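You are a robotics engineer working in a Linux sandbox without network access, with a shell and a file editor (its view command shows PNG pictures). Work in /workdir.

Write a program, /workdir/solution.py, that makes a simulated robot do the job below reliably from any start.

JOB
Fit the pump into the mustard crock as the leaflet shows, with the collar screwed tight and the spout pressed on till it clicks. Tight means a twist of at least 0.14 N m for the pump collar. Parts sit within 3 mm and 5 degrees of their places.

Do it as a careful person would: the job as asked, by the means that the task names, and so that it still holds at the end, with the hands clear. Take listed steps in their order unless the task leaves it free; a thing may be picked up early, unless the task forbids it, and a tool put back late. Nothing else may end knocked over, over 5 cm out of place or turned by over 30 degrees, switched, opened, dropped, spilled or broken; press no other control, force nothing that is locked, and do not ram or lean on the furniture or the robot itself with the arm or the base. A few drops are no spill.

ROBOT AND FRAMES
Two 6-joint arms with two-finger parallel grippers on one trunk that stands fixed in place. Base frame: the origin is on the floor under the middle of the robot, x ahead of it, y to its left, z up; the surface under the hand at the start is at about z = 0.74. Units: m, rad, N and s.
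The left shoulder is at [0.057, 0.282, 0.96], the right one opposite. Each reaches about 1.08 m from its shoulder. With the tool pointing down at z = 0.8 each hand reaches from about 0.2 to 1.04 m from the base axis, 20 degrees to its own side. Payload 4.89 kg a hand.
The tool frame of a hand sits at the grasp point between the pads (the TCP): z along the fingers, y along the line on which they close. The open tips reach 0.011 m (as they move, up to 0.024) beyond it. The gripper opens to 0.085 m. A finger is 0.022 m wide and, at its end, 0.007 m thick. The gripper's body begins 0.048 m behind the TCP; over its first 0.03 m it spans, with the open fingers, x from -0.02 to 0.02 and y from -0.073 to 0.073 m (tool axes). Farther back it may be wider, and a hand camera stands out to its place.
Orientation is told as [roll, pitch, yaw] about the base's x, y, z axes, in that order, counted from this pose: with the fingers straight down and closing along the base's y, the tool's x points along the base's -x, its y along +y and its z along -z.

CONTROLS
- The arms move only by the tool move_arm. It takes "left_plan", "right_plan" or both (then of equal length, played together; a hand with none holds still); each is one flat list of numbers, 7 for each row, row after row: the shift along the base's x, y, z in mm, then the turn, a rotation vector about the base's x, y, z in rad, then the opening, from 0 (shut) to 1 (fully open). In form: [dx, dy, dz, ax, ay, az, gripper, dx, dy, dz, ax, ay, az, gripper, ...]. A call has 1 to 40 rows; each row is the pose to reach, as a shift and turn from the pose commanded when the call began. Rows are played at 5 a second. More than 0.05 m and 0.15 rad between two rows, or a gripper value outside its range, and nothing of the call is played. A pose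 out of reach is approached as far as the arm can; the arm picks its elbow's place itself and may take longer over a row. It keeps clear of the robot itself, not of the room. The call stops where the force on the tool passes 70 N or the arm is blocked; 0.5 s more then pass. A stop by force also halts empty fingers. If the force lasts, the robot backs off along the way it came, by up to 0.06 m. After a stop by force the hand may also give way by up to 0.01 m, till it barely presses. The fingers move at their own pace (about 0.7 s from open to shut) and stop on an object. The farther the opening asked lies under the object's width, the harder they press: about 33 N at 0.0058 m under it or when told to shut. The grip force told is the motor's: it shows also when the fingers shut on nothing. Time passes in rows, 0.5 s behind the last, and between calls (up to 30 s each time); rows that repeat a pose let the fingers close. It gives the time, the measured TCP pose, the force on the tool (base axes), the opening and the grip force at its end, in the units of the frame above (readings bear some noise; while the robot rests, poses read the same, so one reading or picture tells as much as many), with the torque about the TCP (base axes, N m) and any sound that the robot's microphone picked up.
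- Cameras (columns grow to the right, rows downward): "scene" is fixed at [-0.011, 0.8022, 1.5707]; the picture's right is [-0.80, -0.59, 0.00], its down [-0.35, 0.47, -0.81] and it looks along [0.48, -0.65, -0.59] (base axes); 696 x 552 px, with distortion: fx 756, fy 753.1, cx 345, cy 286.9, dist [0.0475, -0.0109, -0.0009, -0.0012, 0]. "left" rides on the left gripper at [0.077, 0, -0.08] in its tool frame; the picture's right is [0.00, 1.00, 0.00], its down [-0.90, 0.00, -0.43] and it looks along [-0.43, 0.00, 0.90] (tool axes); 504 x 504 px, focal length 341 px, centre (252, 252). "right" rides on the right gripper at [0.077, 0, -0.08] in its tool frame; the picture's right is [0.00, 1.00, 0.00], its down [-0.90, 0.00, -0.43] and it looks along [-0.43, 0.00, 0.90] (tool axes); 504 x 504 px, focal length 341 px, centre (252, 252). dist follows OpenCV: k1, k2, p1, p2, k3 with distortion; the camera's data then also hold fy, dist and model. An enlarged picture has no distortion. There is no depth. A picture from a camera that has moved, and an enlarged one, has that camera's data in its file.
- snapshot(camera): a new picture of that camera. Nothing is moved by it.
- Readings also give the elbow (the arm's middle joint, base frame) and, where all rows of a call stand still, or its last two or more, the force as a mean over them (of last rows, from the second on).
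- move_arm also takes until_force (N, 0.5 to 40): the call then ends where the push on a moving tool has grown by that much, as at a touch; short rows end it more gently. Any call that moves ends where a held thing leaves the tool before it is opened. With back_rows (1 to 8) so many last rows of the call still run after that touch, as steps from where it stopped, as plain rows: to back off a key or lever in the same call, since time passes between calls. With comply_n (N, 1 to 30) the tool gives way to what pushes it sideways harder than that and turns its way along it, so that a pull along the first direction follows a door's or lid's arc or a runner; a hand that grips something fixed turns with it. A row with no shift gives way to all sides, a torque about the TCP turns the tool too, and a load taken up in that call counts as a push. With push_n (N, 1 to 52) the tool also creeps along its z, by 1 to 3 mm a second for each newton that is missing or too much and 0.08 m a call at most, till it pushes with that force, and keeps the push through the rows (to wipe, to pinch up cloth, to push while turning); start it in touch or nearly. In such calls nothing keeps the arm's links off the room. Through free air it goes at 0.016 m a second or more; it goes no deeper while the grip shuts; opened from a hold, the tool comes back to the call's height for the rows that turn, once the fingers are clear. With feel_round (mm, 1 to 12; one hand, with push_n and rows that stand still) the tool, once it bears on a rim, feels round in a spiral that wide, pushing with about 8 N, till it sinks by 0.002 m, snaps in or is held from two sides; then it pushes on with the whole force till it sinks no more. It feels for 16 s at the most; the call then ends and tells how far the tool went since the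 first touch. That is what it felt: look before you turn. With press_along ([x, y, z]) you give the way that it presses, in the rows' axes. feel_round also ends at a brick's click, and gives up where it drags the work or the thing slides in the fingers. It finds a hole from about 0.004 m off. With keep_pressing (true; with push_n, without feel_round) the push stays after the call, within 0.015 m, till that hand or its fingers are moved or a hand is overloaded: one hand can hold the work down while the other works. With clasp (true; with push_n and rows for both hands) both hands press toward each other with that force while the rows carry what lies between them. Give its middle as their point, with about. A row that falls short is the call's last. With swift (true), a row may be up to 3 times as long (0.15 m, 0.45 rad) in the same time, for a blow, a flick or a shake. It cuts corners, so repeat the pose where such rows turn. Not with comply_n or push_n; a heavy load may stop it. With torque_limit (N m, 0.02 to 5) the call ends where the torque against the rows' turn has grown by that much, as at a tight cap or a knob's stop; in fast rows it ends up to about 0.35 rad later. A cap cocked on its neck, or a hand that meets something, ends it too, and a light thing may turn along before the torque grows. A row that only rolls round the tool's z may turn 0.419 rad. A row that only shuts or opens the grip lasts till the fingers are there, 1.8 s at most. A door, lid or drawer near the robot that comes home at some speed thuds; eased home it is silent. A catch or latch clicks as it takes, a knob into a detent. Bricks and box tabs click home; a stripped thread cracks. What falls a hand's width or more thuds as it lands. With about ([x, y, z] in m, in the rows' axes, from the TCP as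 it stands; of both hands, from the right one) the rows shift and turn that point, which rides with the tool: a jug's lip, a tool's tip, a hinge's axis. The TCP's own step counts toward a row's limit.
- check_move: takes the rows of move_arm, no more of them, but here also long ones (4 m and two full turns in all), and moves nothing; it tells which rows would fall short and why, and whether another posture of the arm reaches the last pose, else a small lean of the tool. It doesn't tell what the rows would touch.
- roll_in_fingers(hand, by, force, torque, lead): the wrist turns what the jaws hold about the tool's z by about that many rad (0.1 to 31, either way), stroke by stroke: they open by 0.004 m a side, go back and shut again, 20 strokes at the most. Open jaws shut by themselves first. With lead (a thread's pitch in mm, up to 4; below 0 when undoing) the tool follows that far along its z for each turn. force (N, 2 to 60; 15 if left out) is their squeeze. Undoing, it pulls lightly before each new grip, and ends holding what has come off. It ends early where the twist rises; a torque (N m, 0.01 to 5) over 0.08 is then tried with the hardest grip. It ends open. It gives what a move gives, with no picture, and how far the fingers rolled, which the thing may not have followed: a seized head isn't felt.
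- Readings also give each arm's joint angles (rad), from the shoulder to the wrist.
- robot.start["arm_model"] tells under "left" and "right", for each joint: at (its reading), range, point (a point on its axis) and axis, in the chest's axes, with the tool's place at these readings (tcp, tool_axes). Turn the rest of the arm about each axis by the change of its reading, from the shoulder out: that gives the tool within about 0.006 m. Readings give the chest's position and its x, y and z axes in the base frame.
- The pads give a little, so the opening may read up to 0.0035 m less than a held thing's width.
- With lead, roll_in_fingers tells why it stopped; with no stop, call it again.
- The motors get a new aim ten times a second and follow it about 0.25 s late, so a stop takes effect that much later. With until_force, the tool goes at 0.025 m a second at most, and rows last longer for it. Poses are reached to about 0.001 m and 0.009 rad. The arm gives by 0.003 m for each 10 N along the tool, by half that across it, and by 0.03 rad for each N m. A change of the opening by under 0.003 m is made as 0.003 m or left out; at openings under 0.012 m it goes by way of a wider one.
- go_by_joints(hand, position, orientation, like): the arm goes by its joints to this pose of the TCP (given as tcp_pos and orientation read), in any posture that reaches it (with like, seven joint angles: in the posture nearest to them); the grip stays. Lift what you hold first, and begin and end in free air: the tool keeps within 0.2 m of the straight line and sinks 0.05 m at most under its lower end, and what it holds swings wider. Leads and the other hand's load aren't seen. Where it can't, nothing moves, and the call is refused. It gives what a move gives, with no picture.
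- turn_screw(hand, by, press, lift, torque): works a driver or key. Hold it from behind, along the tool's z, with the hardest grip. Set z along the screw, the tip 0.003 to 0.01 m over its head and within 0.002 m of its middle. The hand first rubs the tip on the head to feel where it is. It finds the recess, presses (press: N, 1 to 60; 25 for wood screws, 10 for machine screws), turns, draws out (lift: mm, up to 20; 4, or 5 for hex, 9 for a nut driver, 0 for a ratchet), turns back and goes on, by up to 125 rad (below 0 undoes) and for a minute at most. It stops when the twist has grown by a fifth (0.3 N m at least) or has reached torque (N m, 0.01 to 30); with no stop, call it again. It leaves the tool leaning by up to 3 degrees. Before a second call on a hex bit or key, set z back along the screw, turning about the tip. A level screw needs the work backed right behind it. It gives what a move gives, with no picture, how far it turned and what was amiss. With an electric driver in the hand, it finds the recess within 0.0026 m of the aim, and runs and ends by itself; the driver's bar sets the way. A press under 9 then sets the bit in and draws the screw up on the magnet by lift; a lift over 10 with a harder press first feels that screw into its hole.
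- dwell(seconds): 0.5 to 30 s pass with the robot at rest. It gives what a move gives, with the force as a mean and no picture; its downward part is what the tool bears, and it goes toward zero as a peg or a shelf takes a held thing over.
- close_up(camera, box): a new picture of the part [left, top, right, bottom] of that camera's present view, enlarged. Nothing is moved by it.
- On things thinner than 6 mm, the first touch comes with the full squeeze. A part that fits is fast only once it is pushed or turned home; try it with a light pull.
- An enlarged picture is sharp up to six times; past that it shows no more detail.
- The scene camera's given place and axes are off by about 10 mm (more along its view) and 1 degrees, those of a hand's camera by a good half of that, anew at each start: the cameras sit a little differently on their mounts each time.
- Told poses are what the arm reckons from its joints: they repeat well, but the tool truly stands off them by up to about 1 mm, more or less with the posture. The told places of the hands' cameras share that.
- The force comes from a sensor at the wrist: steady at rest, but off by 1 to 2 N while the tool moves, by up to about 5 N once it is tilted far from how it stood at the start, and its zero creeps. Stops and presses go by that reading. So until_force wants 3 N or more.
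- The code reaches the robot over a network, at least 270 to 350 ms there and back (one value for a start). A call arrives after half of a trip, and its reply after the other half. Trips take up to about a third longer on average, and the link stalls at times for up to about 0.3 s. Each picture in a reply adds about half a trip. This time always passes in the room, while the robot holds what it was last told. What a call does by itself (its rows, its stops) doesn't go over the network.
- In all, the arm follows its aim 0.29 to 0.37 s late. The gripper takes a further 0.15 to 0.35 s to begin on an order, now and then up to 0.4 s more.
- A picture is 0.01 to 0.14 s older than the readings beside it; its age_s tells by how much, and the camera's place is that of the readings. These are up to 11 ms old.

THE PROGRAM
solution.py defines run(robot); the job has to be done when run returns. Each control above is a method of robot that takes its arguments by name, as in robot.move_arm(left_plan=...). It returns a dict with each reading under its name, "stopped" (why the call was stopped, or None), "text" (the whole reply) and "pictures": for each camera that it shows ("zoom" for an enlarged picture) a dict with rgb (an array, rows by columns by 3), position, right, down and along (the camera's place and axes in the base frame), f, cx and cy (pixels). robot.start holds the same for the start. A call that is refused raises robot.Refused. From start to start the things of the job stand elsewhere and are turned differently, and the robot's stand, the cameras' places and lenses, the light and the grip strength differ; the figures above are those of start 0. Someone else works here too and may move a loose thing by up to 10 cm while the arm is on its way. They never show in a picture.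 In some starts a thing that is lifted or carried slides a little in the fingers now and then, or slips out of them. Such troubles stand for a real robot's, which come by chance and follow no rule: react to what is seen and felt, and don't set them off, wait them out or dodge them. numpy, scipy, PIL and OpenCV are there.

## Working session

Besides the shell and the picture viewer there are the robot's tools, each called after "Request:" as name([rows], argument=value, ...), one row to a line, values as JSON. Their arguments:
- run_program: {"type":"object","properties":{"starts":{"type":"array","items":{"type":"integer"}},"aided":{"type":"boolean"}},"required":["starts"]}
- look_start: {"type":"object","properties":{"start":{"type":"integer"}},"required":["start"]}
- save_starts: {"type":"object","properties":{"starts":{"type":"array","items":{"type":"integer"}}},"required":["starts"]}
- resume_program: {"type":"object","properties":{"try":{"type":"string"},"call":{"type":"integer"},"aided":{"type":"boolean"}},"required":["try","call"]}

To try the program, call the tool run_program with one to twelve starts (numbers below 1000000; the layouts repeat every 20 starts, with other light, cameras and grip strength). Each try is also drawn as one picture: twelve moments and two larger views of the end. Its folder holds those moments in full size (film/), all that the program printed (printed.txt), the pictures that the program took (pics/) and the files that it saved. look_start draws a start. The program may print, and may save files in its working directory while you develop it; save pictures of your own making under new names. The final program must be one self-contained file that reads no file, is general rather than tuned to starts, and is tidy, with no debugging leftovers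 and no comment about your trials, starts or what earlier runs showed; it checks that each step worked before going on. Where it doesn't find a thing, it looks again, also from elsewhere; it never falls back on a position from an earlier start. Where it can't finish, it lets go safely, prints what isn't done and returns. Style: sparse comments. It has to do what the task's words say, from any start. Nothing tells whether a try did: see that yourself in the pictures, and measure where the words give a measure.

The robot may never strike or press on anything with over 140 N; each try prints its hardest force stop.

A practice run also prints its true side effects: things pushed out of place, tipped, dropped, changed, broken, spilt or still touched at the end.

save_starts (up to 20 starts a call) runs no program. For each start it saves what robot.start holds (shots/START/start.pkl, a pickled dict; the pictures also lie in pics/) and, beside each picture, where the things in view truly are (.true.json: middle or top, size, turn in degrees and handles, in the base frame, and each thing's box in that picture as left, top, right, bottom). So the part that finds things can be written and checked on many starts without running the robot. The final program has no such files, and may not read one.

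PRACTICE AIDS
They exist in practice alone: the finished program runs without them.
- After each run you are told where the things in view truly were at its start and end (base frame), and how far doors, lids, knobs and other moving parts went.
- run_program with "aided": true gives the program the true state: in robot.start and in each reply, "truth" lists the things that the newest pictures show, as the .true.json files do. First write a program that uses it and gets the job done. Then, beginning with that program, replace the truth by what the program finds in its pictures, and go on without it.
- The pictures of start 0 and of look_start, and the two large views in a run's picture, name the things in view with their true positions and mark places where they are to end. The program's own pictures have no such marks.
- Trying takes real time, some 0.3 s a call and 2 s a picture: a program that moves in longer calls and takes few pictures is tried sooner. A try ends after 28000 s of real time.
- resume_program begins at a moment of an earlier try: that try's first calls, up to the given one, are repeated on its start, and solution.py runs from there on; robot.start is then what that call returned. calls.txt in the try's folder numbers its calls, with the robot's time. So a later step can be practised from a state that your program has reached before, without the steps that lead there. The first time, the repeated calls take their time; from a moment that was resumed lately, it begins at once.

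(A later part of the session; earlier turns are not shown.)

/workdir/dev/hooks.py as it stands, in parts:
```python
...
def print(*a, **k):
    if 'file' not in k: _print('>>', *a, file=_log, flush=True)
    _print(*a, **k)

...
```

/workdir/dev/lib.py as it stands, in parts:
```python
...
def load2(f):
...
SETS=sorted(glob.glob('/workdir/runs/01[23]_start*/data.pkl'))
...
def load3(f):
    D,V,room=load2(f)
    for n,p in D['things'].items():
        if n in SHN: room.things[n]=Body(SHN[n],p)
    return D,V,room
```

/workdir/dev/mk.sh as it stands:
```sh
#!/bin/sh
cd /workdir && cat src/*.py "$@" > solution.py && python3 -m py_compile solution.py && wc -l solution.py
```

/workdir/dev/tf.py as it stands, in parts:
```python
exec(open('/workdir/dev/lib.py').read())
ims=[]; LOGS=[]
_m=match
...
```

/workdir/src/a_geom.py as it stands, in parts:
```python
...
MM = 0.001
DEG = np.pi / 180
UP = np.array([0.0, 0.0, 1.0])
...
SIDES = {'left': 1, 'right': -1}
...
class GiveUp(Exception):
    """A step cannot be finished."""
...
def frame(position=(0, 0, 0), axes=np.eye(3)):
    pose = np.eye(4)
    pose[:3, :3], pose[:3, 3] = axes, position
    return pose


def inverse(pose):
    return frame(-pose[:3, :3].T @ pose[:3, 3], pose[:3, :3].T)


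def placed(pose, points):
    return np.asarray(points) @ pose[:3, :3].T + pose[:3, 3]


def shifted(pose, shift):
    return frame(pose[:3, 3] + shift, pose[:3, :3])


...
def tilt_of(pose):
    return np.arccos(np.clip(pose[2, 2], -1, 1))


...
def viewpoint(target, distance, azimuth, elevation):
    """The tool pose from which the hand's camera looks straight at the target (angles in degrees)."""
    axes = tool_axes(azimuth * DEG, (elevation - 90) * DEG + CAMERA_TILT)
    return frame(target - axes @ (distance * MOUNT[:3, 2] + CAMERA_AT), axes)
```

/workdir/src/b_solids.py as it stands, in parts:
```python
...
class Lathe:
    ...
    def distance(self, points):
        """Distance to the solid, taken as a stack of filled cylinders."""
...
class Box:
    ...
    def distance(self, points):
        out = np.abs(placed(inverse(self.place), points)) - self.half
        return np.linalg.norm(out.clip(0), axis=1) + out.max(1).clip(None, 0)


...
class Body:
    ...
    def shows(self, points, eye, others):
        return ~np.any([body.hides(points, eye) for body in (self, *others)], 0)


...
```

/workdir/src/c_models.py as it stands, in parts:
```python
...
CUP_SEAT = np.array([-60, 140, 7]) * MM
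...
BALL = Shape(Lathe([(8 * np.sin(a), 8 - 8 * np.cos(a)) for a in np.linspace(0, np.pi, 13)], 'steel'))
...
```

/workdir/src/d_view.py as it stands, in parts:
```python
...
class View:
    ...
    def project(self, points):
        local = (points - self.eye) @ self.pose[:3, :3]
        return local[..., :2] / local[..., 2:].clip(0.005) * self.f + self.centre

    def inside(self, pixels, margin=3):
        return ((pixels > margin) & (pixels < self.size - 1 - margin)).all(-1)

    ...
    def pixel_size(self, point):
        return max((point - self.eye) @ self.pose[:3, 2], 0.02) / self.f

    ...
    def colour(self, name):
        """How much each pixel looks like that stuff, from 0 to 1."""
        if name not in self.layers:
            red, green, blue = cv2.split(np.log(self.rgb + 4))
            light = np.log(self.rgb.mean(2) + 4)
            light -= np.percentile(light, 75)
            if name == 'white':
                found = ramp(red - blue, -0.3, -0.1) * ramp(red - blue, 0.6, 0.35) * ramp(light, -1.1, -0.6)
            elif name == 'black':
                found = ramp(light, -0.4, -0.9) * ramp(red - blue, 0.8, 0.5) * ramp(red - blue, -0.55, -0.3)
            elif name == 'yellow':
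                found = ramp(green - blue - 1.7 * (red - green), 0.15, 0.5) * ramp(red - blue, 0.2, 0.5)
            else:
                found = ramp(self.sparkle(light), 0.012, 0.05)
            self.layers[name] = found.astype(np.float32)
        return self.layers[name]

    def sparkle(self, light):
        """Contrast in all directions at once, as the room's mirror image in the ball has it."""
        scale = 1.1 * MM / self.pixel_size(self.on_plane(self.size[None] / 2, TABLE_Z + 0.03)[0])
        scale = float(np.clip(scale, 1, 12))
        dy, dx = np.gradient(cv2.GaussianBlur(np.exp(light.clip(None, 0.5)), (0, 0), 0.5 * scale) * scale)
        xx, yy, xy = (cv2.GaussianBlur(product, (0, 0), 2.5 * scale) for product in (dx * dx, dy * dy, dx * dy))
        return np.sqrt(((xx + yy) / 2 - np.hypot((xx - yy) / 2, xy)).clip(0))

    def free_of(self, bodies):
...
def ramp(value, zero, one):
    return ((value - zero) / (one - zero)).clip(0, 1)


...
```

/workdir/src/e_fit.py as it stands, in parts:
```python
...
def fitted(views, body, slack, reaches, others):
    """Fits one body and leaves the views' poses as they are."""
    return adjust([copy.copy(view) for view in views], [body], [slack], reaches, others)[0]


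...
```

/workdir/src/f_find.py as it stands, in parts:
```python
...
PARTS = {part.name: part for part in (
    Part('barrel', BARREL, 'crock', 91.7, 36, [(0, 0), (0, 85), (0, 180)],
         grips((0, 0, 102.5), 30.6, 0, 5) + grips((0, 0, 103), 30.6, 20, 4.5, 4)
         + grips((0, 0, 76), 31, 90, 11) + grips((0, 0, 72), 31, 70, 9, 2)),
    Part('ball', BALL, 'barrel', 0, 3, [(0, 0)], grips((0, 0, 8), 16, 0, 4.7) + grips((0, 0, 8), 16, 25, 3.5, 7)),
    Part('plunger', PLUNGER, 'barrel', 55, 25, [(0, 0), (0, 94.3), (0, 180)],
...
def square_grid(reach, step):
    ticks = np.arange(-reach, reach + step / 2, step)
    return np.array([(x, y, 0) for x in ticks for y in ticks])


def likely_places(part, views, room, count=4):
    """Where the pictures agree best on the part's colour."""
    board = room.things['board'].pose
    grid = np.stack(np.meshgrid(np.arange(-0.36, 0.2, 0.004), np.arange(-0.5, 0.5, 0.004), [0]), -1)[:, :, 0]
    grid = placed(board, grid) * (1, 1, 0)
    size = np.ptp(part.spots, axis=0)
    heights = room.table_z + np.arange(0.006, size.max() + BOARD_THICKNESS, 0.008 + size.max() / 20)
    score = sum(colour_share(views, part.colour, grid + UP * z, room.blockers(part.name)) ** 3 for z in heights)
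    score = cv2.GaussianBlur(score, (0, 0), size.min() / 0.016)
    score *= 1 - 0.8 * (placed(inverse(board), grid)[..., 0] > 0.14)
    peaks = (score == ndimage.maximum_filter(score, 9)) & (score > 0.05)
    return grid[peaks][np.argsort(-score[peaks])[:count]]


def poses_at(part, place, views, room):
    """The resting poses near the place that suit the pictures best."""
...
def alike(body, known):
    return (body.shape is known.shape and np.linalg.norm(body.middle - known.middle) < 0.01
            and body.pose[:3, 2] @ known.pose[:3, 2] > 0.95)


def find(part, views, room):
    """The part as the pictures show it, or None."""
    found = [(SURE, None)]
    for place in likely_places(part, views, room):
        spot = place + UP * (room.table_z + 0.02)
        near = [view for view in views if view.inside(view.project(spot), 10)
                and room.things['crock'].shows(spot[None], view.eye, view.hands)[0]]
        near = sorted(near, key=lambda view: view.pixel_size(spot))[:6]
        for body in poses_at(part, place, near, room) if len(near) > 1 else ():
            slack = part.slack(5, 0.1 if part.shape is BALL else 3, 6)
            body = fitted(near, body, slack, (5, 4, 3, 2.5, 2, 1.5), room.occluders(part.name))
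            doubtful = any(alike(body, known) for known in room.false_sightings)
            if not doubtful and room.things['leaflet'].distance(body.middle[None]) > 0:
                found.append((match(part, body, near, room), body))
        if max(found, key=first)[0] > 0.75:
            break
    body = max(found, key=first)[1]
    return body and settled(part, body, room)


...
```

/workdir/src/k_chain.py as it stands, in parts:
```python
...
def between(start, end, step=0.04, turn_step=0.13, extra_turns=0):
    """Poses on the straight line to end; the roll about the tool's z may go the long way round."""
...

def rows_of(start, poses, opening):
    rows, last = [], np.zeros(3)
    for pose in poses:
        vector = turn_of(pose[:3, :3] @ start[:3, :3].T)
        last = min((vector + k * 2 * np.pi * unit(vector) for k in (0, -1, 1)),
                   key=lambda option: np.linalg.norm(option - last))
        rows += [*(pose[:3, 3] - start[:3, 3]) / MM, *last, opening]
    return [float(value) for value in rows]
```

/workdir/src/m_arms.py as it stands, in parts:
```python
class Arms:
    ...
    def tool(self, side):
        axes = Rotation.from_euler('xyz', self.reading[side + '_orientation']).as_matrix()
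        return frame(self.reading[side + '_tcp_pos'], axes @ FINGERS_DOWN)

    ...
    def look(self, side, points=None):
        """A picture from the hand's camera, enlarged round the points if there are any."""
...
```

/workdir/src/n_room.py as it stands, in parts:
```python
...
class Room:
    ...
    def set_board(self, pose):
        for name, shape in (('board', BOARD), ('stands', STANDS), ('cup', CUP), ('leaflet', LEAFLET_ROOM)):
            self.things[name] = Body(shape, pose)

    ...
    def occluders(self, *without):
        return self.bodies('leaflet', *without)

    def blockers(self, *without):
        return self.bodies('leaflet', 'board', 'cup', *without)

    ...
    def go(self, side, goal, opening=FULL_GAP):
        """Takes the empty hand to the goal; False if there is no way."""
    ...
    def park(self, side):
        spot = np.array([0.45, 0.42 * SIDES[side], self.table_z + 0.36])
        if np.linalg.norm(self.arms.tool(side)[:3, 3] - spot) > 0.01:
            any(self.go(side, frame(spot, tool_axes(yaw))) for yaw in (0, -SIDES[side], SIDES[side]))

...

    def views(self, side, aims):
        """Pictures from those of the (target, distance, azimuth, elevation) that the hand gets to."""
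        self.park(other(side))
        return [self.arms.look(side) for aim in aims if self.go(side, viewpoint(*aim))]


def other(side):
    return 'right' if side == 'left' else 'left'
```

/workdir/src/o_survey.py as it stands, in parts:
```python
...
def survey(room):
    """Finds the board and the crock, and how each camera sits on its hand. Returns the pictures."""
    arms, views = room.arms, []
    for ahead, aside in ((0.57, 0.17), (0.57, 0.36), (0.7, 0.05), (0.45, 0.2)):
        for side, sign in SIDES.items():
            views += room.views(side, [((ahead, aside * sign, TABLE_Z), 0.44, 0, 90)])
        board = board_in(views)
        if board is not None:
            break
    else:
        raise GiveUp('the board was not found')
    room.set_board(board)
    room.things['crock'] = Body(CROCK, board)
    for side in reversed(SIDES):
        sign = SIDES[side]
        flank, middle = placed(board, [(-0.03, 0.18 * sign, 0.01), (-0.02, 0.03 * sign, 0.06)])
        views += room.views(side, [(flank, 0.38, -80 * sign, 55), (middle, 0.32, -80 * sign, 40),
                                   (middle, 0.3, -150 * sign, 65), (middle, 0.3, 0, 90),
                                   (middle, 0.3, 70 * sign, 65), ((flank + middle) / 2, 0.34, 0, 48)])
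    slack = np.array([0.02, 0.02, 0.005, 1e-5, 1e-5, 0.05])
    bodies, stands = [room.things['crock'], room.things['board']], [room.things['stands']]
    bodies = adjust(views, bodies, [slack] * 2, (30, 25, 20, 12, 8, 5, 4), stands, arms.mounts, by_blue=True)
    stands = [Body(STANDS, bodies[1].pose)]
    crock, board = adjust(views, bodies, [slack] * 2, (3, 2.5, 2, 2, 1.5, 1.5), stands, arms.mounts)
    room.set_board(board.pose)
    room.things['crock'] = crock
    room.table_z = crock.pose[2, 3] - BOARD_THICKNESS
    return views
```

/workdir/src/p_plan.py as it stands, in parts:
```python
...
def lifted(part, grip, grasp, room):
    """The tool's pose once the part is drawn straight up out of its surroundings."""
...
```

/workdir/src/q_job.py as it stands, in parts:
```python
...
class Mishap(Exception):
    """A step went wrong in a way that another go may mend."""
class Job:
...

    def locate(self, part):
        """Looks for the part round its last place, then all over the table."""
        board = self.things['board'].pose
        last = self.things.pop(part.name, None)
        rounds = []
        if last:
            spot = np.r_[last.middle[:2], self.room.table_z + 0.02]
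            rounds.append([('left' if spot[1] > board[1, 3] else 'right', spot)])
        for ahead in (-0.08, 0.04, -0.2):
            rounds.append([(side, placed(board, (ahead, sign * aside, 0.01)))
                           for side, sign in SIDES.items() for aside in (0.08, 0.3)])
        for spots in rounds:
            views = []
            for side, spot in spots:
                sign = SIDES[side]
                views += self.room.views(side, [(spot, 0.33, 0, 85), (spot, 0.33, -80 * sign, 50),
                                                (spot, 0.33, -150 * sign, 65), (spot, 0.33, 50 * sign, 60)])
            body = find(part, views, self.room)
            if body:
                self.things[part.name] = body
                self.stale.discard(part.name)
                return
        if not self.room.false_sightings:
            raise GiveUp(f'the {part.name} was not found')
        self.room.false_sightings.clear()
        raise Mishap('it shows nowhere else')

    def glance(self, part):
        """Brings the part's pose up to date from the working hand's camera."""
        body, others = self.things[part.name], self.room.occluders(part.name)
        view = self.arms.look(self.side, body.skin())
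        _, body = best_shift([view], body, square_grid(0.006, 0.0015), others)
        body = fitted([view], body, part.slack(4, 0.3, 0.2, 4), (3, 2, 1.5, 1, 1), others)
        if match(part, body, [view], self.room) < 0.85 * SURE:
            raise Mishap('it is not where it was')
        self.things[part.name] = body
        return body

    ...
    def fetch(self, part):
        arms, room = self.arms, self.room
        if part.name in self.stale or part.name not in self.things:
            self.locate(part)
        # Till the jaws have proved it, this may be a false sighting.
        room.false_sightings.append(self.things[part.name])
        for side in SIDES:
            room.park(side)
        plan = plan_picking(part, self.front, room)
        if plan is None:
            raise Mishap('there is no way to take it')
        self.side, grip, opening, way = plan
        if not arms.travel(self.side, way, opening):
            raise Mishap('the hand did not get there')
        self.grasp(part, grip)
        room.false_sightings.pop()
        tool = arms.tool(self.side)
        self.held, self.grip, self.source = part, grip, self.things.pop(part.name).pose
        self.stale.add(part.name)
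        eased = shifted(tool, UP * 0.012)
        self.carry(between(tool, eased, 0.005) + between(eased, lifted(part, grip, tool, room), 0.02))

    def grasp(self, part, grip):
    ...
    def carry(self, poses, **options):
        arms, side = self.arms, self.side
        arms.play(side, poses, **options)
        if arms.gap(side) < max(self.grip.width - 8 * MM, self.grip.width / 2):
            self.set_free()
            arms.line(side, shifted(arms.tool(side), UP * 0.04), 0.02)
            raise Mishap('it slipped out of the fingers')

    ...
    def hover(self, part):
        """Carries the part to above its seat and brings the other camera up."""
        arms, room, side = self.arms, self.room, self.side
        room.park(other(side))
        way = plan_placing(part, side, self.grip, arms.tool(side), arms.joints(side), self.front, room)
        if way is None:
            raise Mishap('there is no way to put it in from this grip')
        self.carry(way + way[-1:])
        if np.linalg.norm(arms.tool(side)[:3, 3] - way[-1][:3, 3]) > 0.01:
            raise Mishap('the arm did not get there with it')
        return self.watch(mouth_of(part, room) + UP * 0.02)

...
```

View /tmp/a.png

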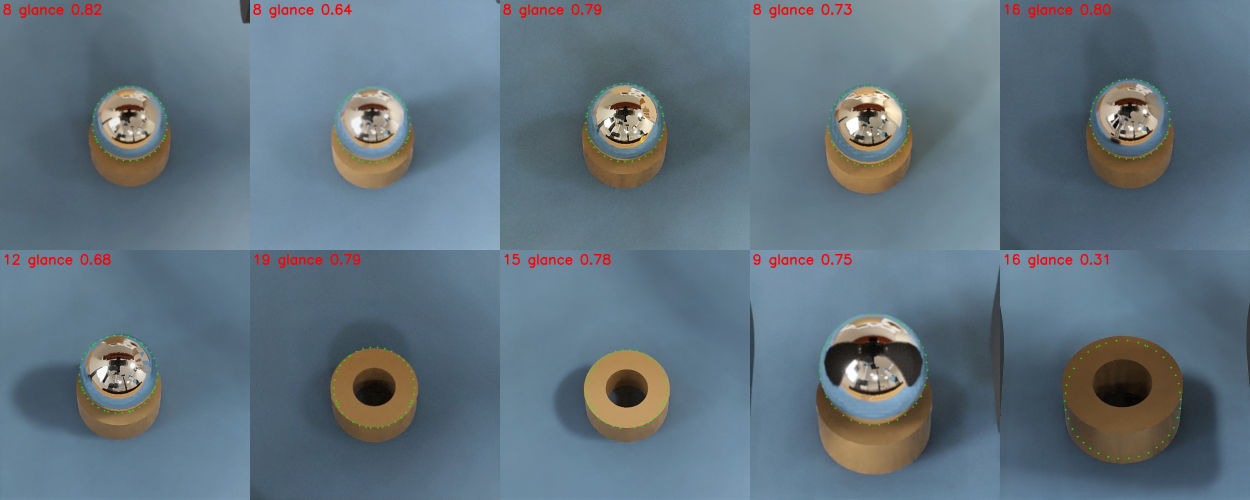

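```bash
cd /workdir; cat > /tmp/t.py <<'E'
exec(open('/workdir/dev/lib.py').read())
def feat(v,p):
    red, green, blue = cv2.split(np.log(v.rgb + 4))
    light = np.log(v.rgb.mean(2) + 4); light -= np.percentile(light, 75)
    s=v.pixel_size(p); c=v.project(p); r=6*MM/s
    yy,xx=np.mgrid[:504,:504]; m=np.hypot(xx-c[0],yy-c[1])<r
    w=ramp(red-blue,-0.25,-0.1)*ramp(red-blue,0.6,0.4)
    return [ (w*ramp(light,a,a+0.3))[m].mean() for a in (-0.6,-0.3,0)]+[v.colour('steel')[m].mean()]
def rep(tag,V,room,p):
    vs=[v for v in V if v.inside(v.project(p),10) and all(b.shows(p[None],v.eye,v.hands)[0] for b in room.blockers('ball'))]
    vs=sorted(vs,key=lambda v:v.pixel_size(p))[:6]
    if vs:
        F=np.array([feat(v,p) for v in vs]); print(tag,len(vs),F.mean(0),F.min(0),F.max(0))
for f in SETS[::2]:
    D,V,room=load2(f); t=[t for k,t in D['truth'].items() if 'ball' in k][0]
    rep('ball '+f.split('/')[-2],V,room,np.array(t['centre']))
for f in sorted(glob.glob('/workdir/runs/022_start*/find*.pkl'))[::7]:
    D,V,room=load3(f)
    if D['part']!='ball': continue
    p=placed(room.things['board'].pose,CUP_SEAT+UP*0.004)
    rep('cup  '+f[14:]+str(np.linalg.norm(np.array(D['truth']['ball']['centre'])-p)<0.02),V,room,p)
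E
OMP_NUM_THREADS=1 python3 /tmp/t.py
```

```text
ball 012_start1 6 [0.97 0.68 0.15 0.91] [0.95 0.53 0.08 0.75] [0.99 0.8  0.25 1.  ]
ball 013_start10 6 [0.89 0.58 0.15 1.  ] [0.77 0.46 0.11 0.99] [0.98 0.71 0.26 1.  ]
ball 013_start13 6 [0.96 0.71 0.35 0.99] [0.93 0.66 0.29 0.98] [0.99 0.81 0.44 1.  ]
ball 013_start15 6 [0.97 0.67 0.07 0.81] [0.94 0.5  0.03 0.62] [1.   0.83 0.1  0.94]
ball 013_start18 6 [0.91 0.66 0.17 0.99] [0.88 0.6  0.13 0.97] [0.95 0.77 0.21 1.  ]
ball 013_start5 6 [0.95 0.57 0.09 0.89] [0.88 0.35 0.04 0.84] [1.   0.79 0.18 0.95]
cup  022_start12/find04.pklTrue 6 [0.85 0.61 0.17 0.98] [0.78 0.49 0.11 0.91] [0.92 0.75 0.26 1.  ]
cup  022_start12/find11.pklFalse 1 [0.37 0.36 0.02 0.94] [0.37 0.36 0.02 0.94] [0.37 0.36 0.02 0.94]
cup  022_start12/find18.pklFalse 6 [0.2  0.15 0.03 0.99] [0.01 0.   0.   0.96] [0.31 0.3  0.05 1.  ]
cup  022_start15/find13.pklTrue 6 [0.95 0.71 0.12 0.89] [0.9  0.64 0.05 0.79] [0.98 0.88 0.22 0.99]
cup  022_start15/find20.pklTrue 4 [0.97 0.73 0.12 0.87] [0.93 0.62 0.04 0.8 ] [1.   0.84 0.16 0.9 ]
cup  022_start15/find27.pklTrue 6 [0.92 0.71 0.14 0.81] [0.86 0.63 0.05 0.56] [0.99 0.77 0.23 0.89]
cup  022_start15/find34.pklTrue 4 [0.98 0.74 0.11 0.87] [0.96 0.63 0.04 0.77] [1.   0.81 0.14 0.95]
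cup  022_start6/find07.pklFalse 4 [0.15 0.15 0.05 1.  ] [0.04 0.03 0.   1.  ] [0.37 0.36 0.14 1.  ]
cup  022_start6/find14.pklFalse 6 [0.18 0.16 0.06 0.99] [0.01 0.   0.   0.97] [0.33 0.31 0.23 1.  ]
cup  022_start6/find21.pklFalse 6 [0.18 0.15 0.06 0.99] [0.   0.   0.   0.96] [0.32 0.3  0.23 1.  ]
cup  022_start8/find14.pklFalse 6 [0.1  0.08 0.04 0.99] [0.03 0.03 0.   0.95] [0.19 0.14 0.08 1.  ]
cup  022_start8/find21.pklFalse 6 [0.04 0.03 0.01 0.99] [0.   0.   0.   0.94] [0.14 0.14 0.05 1.  ]
cup  022_start8/find28.pklFalse 6 [0.05 0.03 0.01 0.99] [0.02 0.01 0.   0.96] [0.12 0.11 0.05 1.  ]
```

```bash
cd /workdir; python3 - <<'E'
import re
def sub(f,a,b,c=1):
    s=open(f).read(); assert s.count(a)>=1,(f,a); open(f,'w').write(s.replace(a,b) if c==0 else s.replace(a,b,c))
sub('src/d_view.py','''                found = ramp(self.sparkle(light), 0.012, 0.05)
''','''                found = self.mirror_image(light)
''')
sub('src/d_view.py','''    def sparkle(self, light):
        """Contrast in all directions at once, as the room's mirror image in the ball has it."""
''','''    def mirror_image(self, light):
        """Pale patches with contrast in all directions at once, as the room's image in the ball is."""
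''')
sub('src/d_view.py','''        return np.sqrt(((xx + yy) / 2 - np.hypot((xx - yy) / 2, xy)).clip(0))
''','''        contrast = np.sqrt(((xx + yy) / 2 - np.hypot((xx - yy) / 2, xy)).clip(0))
        pale = cv2.GaussianBlur(self.colour('white'), (0, 0), 2.5 * scale)
        return ramp(contrast, 0.012, 0.05) * (0.3 + 0.7 * ramp(pale, 0.2, 0.5))
''')
sub('src/o_survey.py','''    room.set_board(board.pose)
    room.things['crock'] = crock
''','''    room.set_board(frame((*board.pose[:2, 3], crock.pose[2, 3]), board.pose[:3, :3]))
    room.things['crock'] = crock
''')
sub('src/f_find.py','np.arange(-0.36, 0.2, 0.004), np.arange(-0.5, 0.5, 0.004)','np.arange(-0.36, 0.32, 0.004), np.arange(-0.56, 0.56, 0.004)')
sub('src/f_find.py','''    grid = placed(board, grid) * (1, 1, 0)
''','''    by_leaflet = (grid[..., 0] > 0.14) & (np.abs(grid[..., 1]) < 0.32)
    grid = placed(board, grid) * (1, 1, 0)
''')
sub('src/f_find.py','''    score = cv2.GaussianBlur(score, (0, 0), size.min() / 0.016)
    score *= 1 - 0.8 * (placed(inverse(board), grid)[..., 0] > 0.14)
''','''    score = cv2.GaussianBlur(score, (0, 0), size.min() / 0.016) * (1 - 0.8 * by_leaflet)
''')
E
cat > dev/tf3.py <<'E'
exec(open('/workdir/dev/lib.py').read())
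CEN={'barrel': (0, 0, .0535), 'ball': (0, 0, .008), 'plunger': (0, 0, .046), 'collar': (0, 0, .0175), 'spout': (.0235, 0, .015)}
LOGS=[];_m=match
def match(part,body,views,room):
    m=_m(part,body,views,room); LOGS.append((m,body)); return m
for f in sys.argv[1:]:
    D,V,room=load3(f); n=D['part']; room.things.pop(n,None); LOGS.clear(); t0=time.time()
    b=find(PARTS[n],V,room); t=D['truth'][n]
    print(f[5:],n,len(V),np.array(t['centre']),t['tilt'],'->',None if b is None else f"{(placed(b.pose,CEN[n])-t['centre'])/MM} {tilt_of(b.pose)/DEG:.0f}",np.array(sorted(l[0] for l in LOGS)[::-1][:4]),f'{time.time()-t0:.0f}s',flush=True)
E
export OMP_NUM_THREADS=1; (python3 dev/tf.py 0 > /tmp/0.txt & python3 dev/tf.py 1 > /tmp/1.txt; wait); cat /tmp/0.txt /tmp/1.txt | cut -c1-200; python3 dev/tf3.py runs/022_start12/find1[1-8].pkl runs/022_start6/find0[5-9].pkl runs/022_start8/find1[2-6].pkl
```

```text
1 | bar 0.84/0.32 1.1 2s | spo 0.89/0.00 1.0 y0.1 2s | col 0.86/0.00 0.9 1s | plu 0.78/0.28 LY t94/94 1s | bal 0.79/0.00 0.9 0s
10 | bar 0.90/0.30 0.9 1s | spo 0.90/0.00 1.0 y0.4 2s | col 0.88/0.00 1.0 1s | plu 0.93/0.71 0.9 2s | bal 0.89/0.00 0.7 0s
13 | bar 0.86/0.31 1.1 2s | spo 0.89/0.00 1.0 y-0.3 2s | col 0.89/0.00 0.5 1s | plu 0.89/0.64 1.2 2s | bal 0.83/0.43 0.4 1s
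15 | bar 0.82/0.00 0.4 2s | spo 0.86/0.00 1.6 y0.1 3s | col 0.84/0.00 1.3 1s | plu 0.90/0.55 0.5 1s | bal 0.75/0.00 1.2 0s
18 | bar 0.91/0.37 0.4 1s | spo 0.88/0.00 0.3 y-0.3 3s | col 0.87/0.00 0.9 1s | plu 0.90/0.63 0.1 1s | bal 0.83/0.00 1.0 0s
5 | bar 0.84/0.35 1.2 2s | spo 0.89/0.00 1.0 y0.0 2s | col 0.84/0.00 0.7 1s | plu 0.67/0.41 LY t94/94 4s | bal 0.79/0.00 1.0 0s
3 | bar 0.86/0.47 0.7 2s | spo 0.88/0.00 0.8 y-0.3 2s | col 0.91/0.00 0.4 1s | plu 0.89/0.68 0.9 2s | bal 0.84/0.00 0.9 1s
11 | bar 0.91/0.00 1.1 2s | spo 0.92/0.00 LY t86/86 2s | col 0.86/0.00 0.5 1s | plu 0.91/0.54 0.9 1s | bal 0.88/0.00 1.2 1s
14 | bar 0.90/0.00 0.6 2s | spo 0.88/0.00 0.7 y-0.1 2s | col 0.86/0.00 0.8 1s | plu 0.91/0.73 0.3 2s | bal 0.88/0.00 1.2 0s
17 | bar 0.89/0.36 1.1 1s | spo 0.86/0.65 LY t87/86 2s | col 0.88/0.00 1.5 1s | plu 0.88/0.66 1.1 2s | bal 0.82/0.00 1.5 0s
2 | bar 0.88/0.00 0.7 2s | spo 0.89/0.00 0.8 y0.2 2s | col 0.88/0.00 1.0 1s | plu 0.94/0.64 0.9 2s | bal 0.86/0.00 1.9 0s
7 | bar 0.90/0.32 1.7 1s | spo 0.88/0.00 1.2 y-0.2 2s | col 0.88/0.00 1.0 1s | plu 0.78/0.36 LY t94/94 1s | bal 0.88/0.00 1.6 0s
022_start12/find11.pkl ball 4 [0.03 0.22 0.05] 65 -> None [] 0s
022_start12/find12.pkl ball 16 [0.03 0.22 0.05] 65 -> None [] 1s
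022_start12/find13.pkl ball 16 [0.03 0.22 0.05] 65 -> [ 872.55 -595.95  694.96] 0 [0.57 0.23] 1s
022_start12/find14.pkl ball 4 [0.03 0.22 0.05] 65 -> None [] 0s
022_start12/find15.pkl ball 4 [0.03 0.22 0.05] 65 -> None [] 0s
022_start12/find16.pkl ball 16 [0.03 0.22 0.05] 65 -> None [] 1s
022_start12/find17.pkl ball 16 [0.03 0.22 0.05] 65 -> [ 871.34 -594.28  694.95] 0 [0.59 0.31 0.29] 1s
022_start12/find18.pkl ball 16 [0.03 0.22 0.05] 65 -> None [] 1s
022_start6/find05.pkl barrel 4 [0.6  0.45 0.76] 85 -> [ 0.05  0.27 -0.01] 85 [0.97 0.42 0.35] 1s
022_start6/find06.pkl ball 4 [-0.38 -0.47  0.01] 93 -> [912.82 697.49 759.1 ] 0 [0.69 0.48] 0s
022_start6/find07.pkl ball 4 [-0.38 -0.47  0.01] 93 -> None [] 0s
022_start6/find08.pkl ball 16 [-0.38 -0.47  0.01] 93 -> None [] 1s
022_start6/find09.pkl ball 4 [-0.38 -0.47  0.01] 93 -> [913.45 696.65 759.1 ] 0 [0.73 0.52] 0s
022_start8/find12.pkl ball 4 [0.82 0.81 0.01] 154 -> [-234.4  -730.51  758.31] 0 [0.68 0.43] 0s
022_start8/find13.pkl ball 16 [0.82 0.81 0.01] 154 -> None [] 1s
022_start8/find14.pkl ball 16 [0.82 0.81 0.01] 154 -> [-234.73 -731.48  758.31] 0 [0.71 0.44 0.21] 1s
022_start8/find15.pkl ball 16 [0.82 0.81 0.01] 154 -> None [] 1s
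022_start8/find16.pkl ball 16 [0.82 0.81 0.01] 154 -> None [] 1s
```

```bash
cd /workdir; for d in runs/02[12]_start*; do echo "## $d"; grep -E "DROPPED|^located (barrel|plunger|collar|spout)|plan none (barrel|plunger|collar|spout)|^>> (barrel|plunger|collar|spout): (it is not where|the fing|the jaws|there is no way to put|it caught|it does not)" $d/log.txt | cut -c1-110 | head -12; done
```

```text
## runs/021_start12
located barrel None err [ 0.5 -0.2  1.3] tilt 0.0/0 [610.5 271.  794.4]
>> DROPPED barrel from [610. 271. 883.]
located barrel None err [0.4 0.1 1.3] tilt 0.0/0 [610.5 271.3 794.4]
>> DROPPED ball from [531.9 124.8 847.1]
## runs/021_start14
>> DROPPED barrel from [684.3 220.4 900.7]
located barrel None err [0.1 0.2 0.3] tilt 0.0/0 [684.2 220.4 793.4]
>> DROPPED ball from [581.1  74.5 807.6]
>> DROPPED plunger from [ 525.6 -157.6  883.6]
located plunger None err [-0.8 -1.  -0.2] tilt 0.0/0 [ 525.2 -158.1  797.8]
>> DROPPED collar from [ 688.5 -313.2  816.2]
located collar None err [-0.7 -0.3  0.3] tilt 0.0/0 [ 688.3 -313.3  769.3]
>> DROPPED spout from [ 582.1 -254.3  881.7]
located spout None err [ 0.4 -1.2  0.4] tilt 85.7/86 yaw 69.5 [ 621.1 -265.7  764.8]
## runs/021_start15
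>> DROPPED barrel from [ 749.5  175.5 1005.8]
located barrel None err [-0.4  0.   0.1] tilt 0.0/0 [750.6 176.2 805.2]
>> DROPPED ball from [581.4 175.1 846.1]
>> DROPPED plunger from [602.1 196.1 939.4]
located plunger None err [ 0.4 -0.1 -0.8] tilt 94.9/94 [561.3 170.9 760.2]
plan none plunger 0.0s
located plunger None err [ 0.8  0.4 -1.8] tilt 95.3/94 [561.8 171.4 759.2]
plan none plunger 0.0s
located plunger None err [ 0.7  0.2 -1.6] tilt 95.3/94 [561.7 171.2 759.4]
plan none plunger 0.0s
located plunger None err [ 0.8  0.2 -1.2] tilt 95.0/94 [561.7 171.2 759.8]
plan none plunger 0.0s
## runs/021_start6
>> DROPPED barrel from [ 591.6  119.7 1028.3]
located barrel None err [-0.2 -0.2  0.8] tilt 0.0/0 [591.8 186.  805.9]
>> DROPPED ball from [546.1 190.2 964.7]
## runs/021_start7
>> DROPPED barrel from [681.1 209.5 914.5]
located barrel None err [-0.3  1.6  0.6] tilt 0.0/0 [681.7 209.8 805.7]
>> DROPPED ball from [532.3 126.4 828. ]
>> DROPPED plunger from [378.5  46.5 973.4]
located plunger None err [0.3 1.1 0.5] tilt 94.7/94 [309.3  46.1 749.5]
>> DROPPED collar from [ 627.9 -173.4  797.6]
located collar None err [0.5 1.3 0.6] tilt 0.0/0 [ 615.5 -192.7  769.6]
>> DROPPED spout from [ 514.6 -232.1  827.6]
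located spout None err [0.9 1.  0.1] tilt 0.0/0 yaw -0.5 [ 500.3 -223.5  767.1]
## runs/021_start8
>> DROPPED barrel from [706.3  60.9 968.9]
located barrel None err [-0.  -0.1  0.2] tilt 0.0/0 [736.  111.1 805.3]
>> DROPPED ball from [596.6  39.6 964.6]
## runs/022_start12
>> DROPPED barrel from [575.5 263.5 926.9]
located barrel None err [ 31.7 -33.7  36.4] tilt 6.2/85 [316.7 414.5 794.5]
>> barrel: it is not where it was
located barrel None err [-5.5  8.   0.8] tilt 85.0/85 [279.3 456.  758.8]
>> DROPPED ball from [592.7 -12.5 965.1]
## runs/022_start15
>> DROPPED barrel from [701.  185.5 934.6]
located barrel None err [ 0.4  0.2 -0.4] tilt 85.0/85 [701.6 120.4 769.5]
plan none barrel 0.1s
located barrel None err [-19.6   3.9  -0.4] tilt 85.0/85 [681.5 124.1 769.5]
plan none barrel 0.0s
located barrel it shows nowhere else  None
located barrel None err [ 0.6  0.5 -0.4] tilt 85.0/85 [701.8 120.7 769.5]
## runs/022_start17
>> DROPPED barrel from [531.  128.  919.2]
located barrel None err [ 0.6 -0.7  0.7] tilt 89.9/90 [516.6 145.1 773.7]
>> DROPPED ball from [532.2  74.4 808.4]
>> DROPPED plunger from [367.6  57.2 918.8]
located plunger None err [-0.2 -1.3  0.8] tilt 94.3/94 [343.8  61.7 749.8]
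>> DROPPED collar from [ 629.1 -260.9  891.8]
located collar None err [ 0.1 -0.2  1. ] tilt 0.0/0 [ 597.1 -256.2  770. ]
>> DROPPED spout from [328.3  -3.3 920.7]
located spout the spout was not found  None
## runs/022_start18
>> DROPPED barrel from [641.8 272.  939. ]
located barrel the barrel was not found  None
## runs/022_start6
>> DROPPED barrel from [542.1 373.  935.6]
located barrel None err [ 0.   0.3 -0. ] tilt 85.0/85 [599.  450.5 758. ]
>> DROPPED ball from [547.  189.3 965. ]
## runs/022_start8
>> DROPPED barrel from [646.8  60.6 967.9]
located barrel None err [  1.    5.4 -11.8] tilt 85.0/90 [610.8 162.6 769.2]
plan none barrel 0.0s
located barrel it shows nowhere else  None
located barrel None err [ 0.3  2.4 -3.1] tilt 89.5/90 [610.1 159.5 777.9]
>> DROPPED ball from [626.1 -31.2 963.7]
```

```bash
cd /workdir; cat > dev/ed.py <<'E'
def sub(f,a,b):
    f='/workdir/'+f; s=open(f).read(); assert s.count(a)==1,(f,s.count(a),a); open(f,'w').write(s.replace(a,b))
E
python3 - <<'E'
exec(open('dev/ed.py').read())
sub('src/f_find.py','''        for body in poses_at(part, place, near, room) if len(near) > 1 else ():
            slack = part.slack(5, 0.1 if part.shape is BALL else 3, 6)
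            body = fitted(near, body, slack, (5, 4, 3, 2.5, 2, 1.5), room.occluders(part.name))
            doubtful = any(alike(body, known) for known in room.false_sightings)
            if not doubtful and room.things['leaflet'].distance(body.middle[None]) > 0:
                found.append((match(part, body, near, room), body))
''','''        if len(near) < 2:
            continue
        slack = part.slack(5, 0.1 if part.shape is BALL else 3, 6)
        bodies = [fitted(near, body, slack, (5, 4, 3, 2.5, 2, 1.5), room.occluders(part.name))
                  for body in poses_at(part, place, near, room)]
        score, body = max(((match(part, body, near, room), body) for body in bodies), key=first)
        doubtful = any(alike(body, known) for known in room.false_sightings)
        if not doubtful and room.things['leaflet'].distance(body.middle[None]) > 0:
            found.append((score, body))
''')
sub('src/n_room.py','''    def views(self, side, aims):
        """Pictures from those of the (target, distance, azimuth, elevation) that the hand gets to."""
        self.park(other(side))
        return [self.arms.look(side) for aim in aims if self.go(side, viewpoint(*aim))]
''','''    def views(self, side, aims, points=None):
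        """Pictures from those of the (target, distance, azimuth, elevation) that the hand gets to."""
        self.park(other(side))
        return [self.arms.look(side, points) for aim in aims if self.go(side, viewpoint(*aim))]

    def views_round(self, spot, distance=0.33, points=None):
        """Pictures of a spot from all round, taken by the hand on its side of the board."""
        side = 'left' if spot[1] > self.things['board'].pose[1, 3] else 'right'
        ways = ((0, 85), (-80, 50), (-150, 65), (50, 60))
        return self.views(side, [(spot, distance, azimuth * SIDES[side], up) for azimuth, up in ways], points)
''')
s=open('src/q_job.py').read()
a=s.index('    def locate(self, part):'); b=s.index('    def glance(self, part):')
s=s[:a]+'''    def locate(self, part):
        """Looks for the part round its last place, then all over the table."""
        room, board = self.room, self.things['board'].pose
        last = self.things.pop(part.name, None)
        rounds = [[np.r_[last.middle[:2], room.table_z + 0.02]]] if last else []
        for ahead in (-0.08, 0.07, -0.22):
            rounds.append([placed(board, (ahead, aside, 0.01)) for aside in (0.08, 0.33, -0.08, -0.33)])
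        for spots in rounds:
            views = [view for spot in spots for view in room.views_round(spot)]
            for _ in range(3):
                sighting = find(part, views, room)
                if sighting is None:
                    break
                if self.confirm(part, sighting):
                    return
        if not room.false_sightings:
            raise GiveUp(f'the {part.name} was not found')
        room.false_sightings.clear()
        raise Mishap('it shows nowhere else')

    def confirm(self, part, sighting):
        """Finds the part anew in enlarged pictures of the place where it seemed to be."""
        reach = part.shape.radius + 0.02
        views = self.room.views_round(sighting.middle, 0.28, sighting.middle + square_grid(reach, reach))
        body = find(part, views, self.room) if len(views) > 1 else sighting
        if body is None:
            self.room.false_sightings.append(sighting)
            return False
        self.things[part.name] = body
        self.stale.discard(part.name)
        return True

'''+s[b:]
open('src/q_job.py','w').write(s)
sub('src/q_job.py','''        self.carry(way + way[-1:])
''','''        self.carry(gently([arms.tool(side), *way]) + way[-1:])
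''')
sub('src/q_job.py','''        eased = shifted(tool, UP * 0.012)
        self.carry(between(tool, eased, 0.005) + between(eased, lifted(part, grip, tool, room), 0.02))
''','''        eased = shifted(tool, UP * 0.012)
        self.carry(between(tool, eased, 0.005) + gently([eased, lifted(part, grip, tool, room)]))
''')
sub('src/k_chain.py','''def rows_of(''','''def gently(poses):
    return [pose for pair in zip(poses, poses[1:]) for pose in between(*pair, 0.012, 0.07)]


def rows_of(''')
sub('src/q_job.py','''        room.false_sightings.pop()
''','''        room.false_sightings.clear()
''')
E
grep -n "def carry" -A8 src/q_job.py; grep -h "slipped\|not where" runs/01[5-9]_*/log.txt runs/020*/log.txt | sort | uniq -c
```

```text
229:    def carry(self, poses, **options):
230-        arms, side = self.arms, self.side
231-        arms.play(side, poses, **options)
232-        if arms.gap(side) < max(self.grip.width - 8 * MM, self.grip.width / 2):
233-            self.set_free()
234-            arms.line(side, shifted(arms.tool(side), UP * 0.04), 0.02)
235-            raise Mishap('it slipped out of the fingers')
236-
237-    def set_free(self):
      1   grasp it is not where it was gap 27.9
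      1   grasp it is not where it was gap 28.3
      3   grasp it is not where it was gap 32.0
      3   grasp it is not where it was gap 32.3
      1   grasp it is not where it was gap 50.3
      1   grasp it is not where it was gap 56.7
      1   grasp it is not where it was gap 56.8
      1   grasp it is not where it was gap 57.2
      1   grasp it is not where it was gap 75.2
      1 >> barrel: it is not where it was; trying again
      1 >> collar: it is not where it was; trying again
      6 >> plunger: it is not where it was
      1 >> spout: it is not where it was
      4 >> spout: it is not where it was; trying again
      1 >> spout: it slipped out of the fingers
```

```bash
cd /workdir; dev/mk.sh dev/hooks.py
```

```text
1684 solution.py
```

Request:
run_program(starts=[200,202,206,207,208,210,212,213,214,215,217,219], aided=true)

```text
start 200: the program ran to its end; ended at 529 s after 261 calls; force stops 0; side effects: none; picture: runs/023_start200/film.png
truly, at the start (base frame, m): pump barrel middle [0.657, 0.18, 0.805], turned 132.0 degrees; valve ball middle [0.532, 0.125, 0.767], turned -90.0 degrees; pump plunger middle [0.526, 0.229, 0.798], turned -143.0 degrees; pump collar middle [0.638, -0.191, 0.769], turned 14.0 degrees; pump spout middle [0.509, -0.211, 0.767], turned 101.0 degrees; mustard crock middle [0.592, -0.015, 0.809], turned -90.0 degrees; blue prep board middle [0.592, -0.015, 0.771], turned -90.0 degrees
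truly, at the end (base frame, m): pump barrel middle [0.592, -0.016, 0.828], turned 131.0 degrees; valve ball middle [0.592, -0.016, 0.81], turned 82.0 degrees; pump plunger middle [0.592, -0.016, 0.873], turned -145.0 degrees; pump collar middle [0.592, -0.016, 0.872], turned 21.0 degrees; pump spout middle [0.568, -0.016, 0.92], turned -90.0 degrees
The pump is fitted.

start 202: the program ran to its end; ended at 706 s after 376 calls; force stops 0; side effects: none; picture: runs/023_start202/film.png
truly, at the start (base frame, m): pump barrel middle [0.623, 0.262, 0.793], turned 62.0 degrees; valve ball middle [0.532, 0.125, 0.767], turned -90.0 degrees; pump plunger middle [0.483, 0.165, 0.798], turned -34.0 degrees; pump collar middle [0.643, -0.266, 0.769], turned -114.0 degrees; pump spout middle [0.539, -0.206, 0.767], turned 163.0 degrees; mustard crock middle [0.592, -0.015, 0.809], turned -90.0 degrees; blue prep board middle [0.592, -0.015, 0.771], turned -90.0 degrees; mustard pump leaflet middle [0.84, 0.032, 0.873], turned -86.0 degrees
truly, at the end (base frame, m): pump plunger middle [0.591, -0.015, 0.873], turned -34.0 degrees; pump collar middle [0.592, -0.015, 0.872], turned -108.0 degrees; pump spout middle [0.568, -0.015, 0.92], turned -90.0 degrees
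barrel: it slipped out of the fingers
spout: it is not where it was
The pump is fitted.

start 206: the program ran to its end; ended at 528 s after 259 calls; force stops 0; side effects: none; picture: runs/023_start206/film.png
truly, at the start (base frame, m): pump barrel middle [0.588, 0.365, 0.793], turned -71.0 degrees; valve ball middle [0.532, 0.225, 0.767], turned -90.0 degrees; pump plunger middle [0.518, 0.307, 0.798], turned 73.0 degrees; pump collar middle [0.623, -0.097, 0.769], turned -159.0 degrees; pump spout middle [0.532, -0.117, 0.767], turned 160.0 degrees; mustard crock middle [0.592, 0.085, 0.809], turned -90.0 degrees; blue prep board middle [0.592, 0.085, 0.771], turned -90.0 degrees
truly, at the end (base frame, m): pump barrel middle [0.592, 0.086, 0.828], turned -71.0 degrees; valve ball middle [0.592, 0.086, 0.81], turned -89.0 degrees; pump plunger middle [0.592, 0.086, 0.873], turned 74.0 degrees; pump collar middle [0.592, 0.085, 0.872], turned -152.0 degrees; pump spout middle [0.569, 0.085, 0.92], turned -90.0 degrees
The pump is fitted.

start 207: the program ran to its end; ended at 510 s after 261 calls; force stops 0; side effects: none; picture: runs/023_start207/film.png
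truly, at the start (base frame, m): pump barrel middle [0.682, 0.208, 0.805], turned -180.0 degrees; valve ball middle [0.532, 0.125, 0.767], turned -90.0 degrees; pump plunger middle [0.407, 0.046, 0.749], turned 70.0 degrees; pump collar middle [0.628, -0.174, 0.769], turned 175.0 degrees; pump spout middle [0.495, -0.222, 0.767], turned -119.0 degrees; mustard crock middle [0.592, -0.015, 0.809], turned -90.0 degrees; blue prep board middle [0.592, -0.015, 0.771], turned -90.0 degrees; mustard pump leaflet middle [0.858, -0.024, 0.873], turned -89.0 degrees
truly, at the end (base frame, m): pump barrel middle [0.592, -0.017, 0.828], turned 180.0 degrees; valve ball middle [0.592, -0.017, 0.81], turned -73.0 degrees; pump plunger middle [0.592, -0.016, 0.873], turned -132.0 degrees; pump collar middle [0.592, -0.016, 0.872], turned 171.0 degrees; pump spout middle [0.569, -0.016, 0.92], turned -90.0 degrees
The pump is fitted.

start 208: the program ran to its end; ended at 519 s after 260 calls; force stops 0; side effects: none; picture: runs/023_start208/film.png
truly, at the start (base frame, m): pump barrel middle [0.739, 0.124, 0.805], turned 95.0 degrees; valve ball middle [0.582, 0.075, 0.767], turned -90.0 degrees; pump plunger middle [0.629, 0.067, 0.798], turned 86.0 degrees; pump collar middle [0.748, -0.203, 0.769], turned -85.0 degrees; pump spout middle [0.597, -0.195, 0.767], turned 53.0 degrees; mustard crock middle [0.642, -0.065, 0.809], turned -90.0 degrees; blue prep board middle [0.642, -0.065, 0.771], turned -90.0 degrees; mustard pump leaflet middle [0.9, -0.096, 0.873], turned -88.0 degrees
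truly, at the end (base frame, m): pump barrel middle [0.642, -0.065, 0.828], turned 95.0 degrees; valve ball middle [0.642, -0.065, 0.81], turned -65.0 degrees; pump plunger middle [0.642, -0.065, 0.873], turned 86.0 degrees; pump collar middle [0.642, -0.065, 0.872], turned -76.0 degrees; pump spout middle [0.618, -0.065, 0.92], turned -90.0 degrees
The pump is fitted.

start 210: the program ran to its end; ended at 691 s after 368 calls; force stops 0; side effects: none; picture: runs/023_start210/film.png
truly, at the start (base frame, m): pump barrel middle [0.67, 0.278, 0.805], turned -176.0 degrees; valve ball middle [0.582, 0.175, 0.767], turned -90.0 degrees; pump plunger middle [0.53, 0.209, 0.798], turned -1.0 degrees; pump collar middle [0.738, -0.16, 0.769], turned -13.0 degrees; pump spout middle [0.586, -0.154, 0.767], turned -151.0 degrees; mustard crock middle [0.642, 0.035, 0.809], turned -90.0 degrees; blue prep board middle [0.642, 0.035, 0.771], turned -90.0 degrees; mustard pump leaflet middle [0.897, 0.082, 0.873], turned -91.0 degrees
truly, at the end (base frame, m): pump plunger middle [0.643, 0.036, 0.873], turned -10.0 degrees; pump collar middle [0.643, 0.035, 0.872], turned -9.0 degrees; pump spout middle [0.62, 0.036, 0.92], turned -90.0 degrees
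barrel: it slipped out of the fingers
plunger: it slipped out of the fingers
The pump is fitted.

start 212: the program ran to its end; ended at 515 s after 259 calls; force stops 0; side effects: none; picture: runs/023_start212/film.png
truly, at the start (base frame, m): pump barrel middle [0.609, 0.268, 0.793], turned 118.0 degrees; valve ball middle [0.532, 0.125, 0.767], turned -90.0 degrees; pump plunger middle [0.486, 0.154, 0.798], turned -95.0 degrees; pump collar middle [0.633, -0.218, 0.769], turned 104.0 degrees; pump spout middle [0.476, -0.168, 0.767], turned -94.0 degrees; mustard crock middle [0.592, -0.015, 0.809], turned -90.0 degrees; blue prep board middle [0.592, -0.015, 0.771], turned -90.0 degrees; mustard pump leaflet middle [0.854, -0.054, 0.873], turned -96.0 degrees
truly, at the end (base frame, m): pump barrel middle [0.591, -0.015, 0.828], turned 120.0 degrees; valve ball middle [0.591, -0.015, 0.81], turned -85.0 degrees; pump plunger middle [0.591, -0.016, 0.873], turned -96.0 degrees; pump collar middle [0.592, -0.015, 0.872], turned 112.0 degrees; pump spout middle [0.568, -0.015, 0.92], turned -90.0 degrees
The pump is fitted.

start 213: the program ran to its end; ended at 524 s after 262 calls; force stops 0; side effects: none; picture: runs/023_start213/film.png
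truly, at the start (base frame, m): pump barrel middle [0.617, 0.177, 0.805], turned -46.0 degrees; valve ball middle [0.532, 0.125, 0.767], turned -90.0 degrees; pump plunger middle [0.542, 0.251, 0.798], turned 167.0 degrees; pump collar middle [0.624, -0.184, 0.769], turned -22.0 degrees; pump spout middle [0.492, -0.175, 0.767], turned -146.0 degrees; mustard crock middle [0.592, -0.015, 0.809], turned -90.0 degrees; blue prep board middle [0.592, -0.015, 0.771], turned -90.0 degrees; mustard pump leaflet middle [0.849, 0.107, 0.873], turned -85.0 degrees
truly, at the end (base frame, m): pump barrel middle [0.592, -0.015, 0.828], turned -47.0 degrees; valve ball middle [0.592, -0.015, 0.81], turned -89.0 degrees; pump plunger middle [0.592, -0.015, 0.873], turned 166.0 degrees; pump collar middle [0.592, -0.015, 0.872], turned -24.0 degrees; pump spout middle [0.569, -0.015, 0.92], turned -90.0 degrees
The pump is fitted.

start 214: the program ran to its end; ended at 602 s after 308 calls; force stops 0; side effects: none; picture: runs/023_start214/film.png
truly, at the start (base frame, m): pump barrel middle [0.684, 0.22, 0.793], turned -37.0 degrees; valve ball middle [0.582, 0.075, 0.767], turned -90.0 degrees; pump plunger middle [0.526, -0.157, 0.798], turned 31.0 degrees; pump collar middle [0.689, -0.313, 0.769], turned 180.0 degrees; pump spout middle [0.589, -0.301, 0.767], turned 102.0 degrees; mustard crock middle [0.642, -0.065, 0.809], turned -90.0 degrees; blue prep board middle [0.642, -0.065, 0.771], turned -90.0 degrees
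truly, at the end (base frame, m): pump barrel middle [0.643, -0.065, 0.828], turned -37.0 degrees; pump plunger middle [0.643, -0.065, 0.873], turned 30.0 degrees; pump collar middle [0.642, -0.065, 0.872], turned -167.0 degrees; pump spout middle [0.619, -0.065, 0.92], turned -90.0 degrees
collar: it is not where it was
The pump is fitted.

start 215: the program ran to its end; ended at 539 s after 276 calls; force stops 0; side effects: none; picture: runs/023_start215/film.png
truly, at the start (base frame, m): pump barrel middle [0.75, 0.176, 0.805], turned 93.0 degrees; valve ball middle [0.582, 0.175, 0.767], turned -90.0 degrees; pump plunger middle [0.587, 0.26, 0.798], turned -172.0 degrees; pump collar middle [0.71, -0.14, 0.769], turned -54.0 degrees; pump spout middle [0.605, -0.247, 0.767], turned 12.0 degrees; mustard crock middle [0.642, 0.035, 0.809], turned -90.0 degrees
truly, at the end (base frame, m): pump barrel middle [0.641, 0.035, 0.828], turned 89.0 degrees; valve ball middle [0.641, 0.035, 0.81], turned -99.0 degrees; pump plunger middle [0.642, 0.035, 0.873], turned 177.0 degrees; pump collar middle [0.642, 0.035, 0.872], turned -48.0 degrees; pump spout middle [0.618, 0.035, 0.92], turned -90.0 degrees
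The pump is fitted.

start 217: the program ran to its end; ended at 552 s after 261 calls; force stops 0; side effects: none; picture: runs/023_start217/film.png
truly, at the start (base frame, m): pump barrel middle [0.626, 0.157, 0.805], turned -122.0 degrees; valve ball middle [0.532, 0.075, 0.767], turned -90.0 degrees; pump plunger middle [0.479, 0.049, 0.798], turned 166.0 degrees; pump collar middle [0.579, -0.253, 0.769], turned -26.0 degrees; pump spout middle [0.437, -0.058, 0.752], turned -110.0 degrees; mustard crock middle [0.592, -0.065, 0.809], turned -90.0 degrees; blue prep board middle [0.592, -0.065, 0.771], turned -90.0 degrees; mustard pump leaflet middle [0.864, -0.063, 0.873], turned -87.0 degrees
truly, at the end (base frame, m): pump barrel middle [0.591, -0.065, 0.828], turned -120.0 degrees; valve ball middle [0.591, -0.065, 0.81], turned -28.0 degrees; pump plunger middle [0.591, -0.065, 0.873], turned 166.0 degrees; pump collar middle [0.592, -0.065, 0.872], turned -19.0 degrees; pump spout middle [0.568, -0.065, 0.92], turned -90.0 degrees
The pump is fitted.

start 219: the program ran to its end; ended at 538 s after 263 calls; force stops 0; side effects: none; picture: runs/023_start219/film.png
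truly, at the start (base frame, m): pump barrel middle [0.679, 0.232, 0.805], turned 6.0 degrees; valve ball middle [0.532, 0.125, 0.767], turned -90.0 degrees; pump plunger middle [0.586, 0.167, 0.798], turned 76.0 degrees; pump collar middle [0.654, -0.223, 0.769], turned 93.0 degrees; pump spout middle [0.549, -0.167, 0.767], turned 38.0 degrees; mustard crock middle [0.592, -0.015, 0.809], turned -90.0 degrees; blue prep board middle [0.592, -0.015, 0.771], turned -90.0 degrees; mustard pump leaflet middle [0.851, -0.072, 0.873], turned -83.0 degrees
truly, at the end (base frame, m): pump barrel middle [0.592, -0.016, 0.828], turned 5.0 degrees; valve ball middle [0.592, -0.016, 0.81], turned -87.0 degrees; pump plunger middle [0.592, -0.017, 0.873], turned 75.0 degrees; pump collar middle [0.592, -0.016, 0.872], turned 100.0 degrees; pump spout middle [0.569, -0.017, 0.92], turned -90.0 degrees
The pump is fitted.
```

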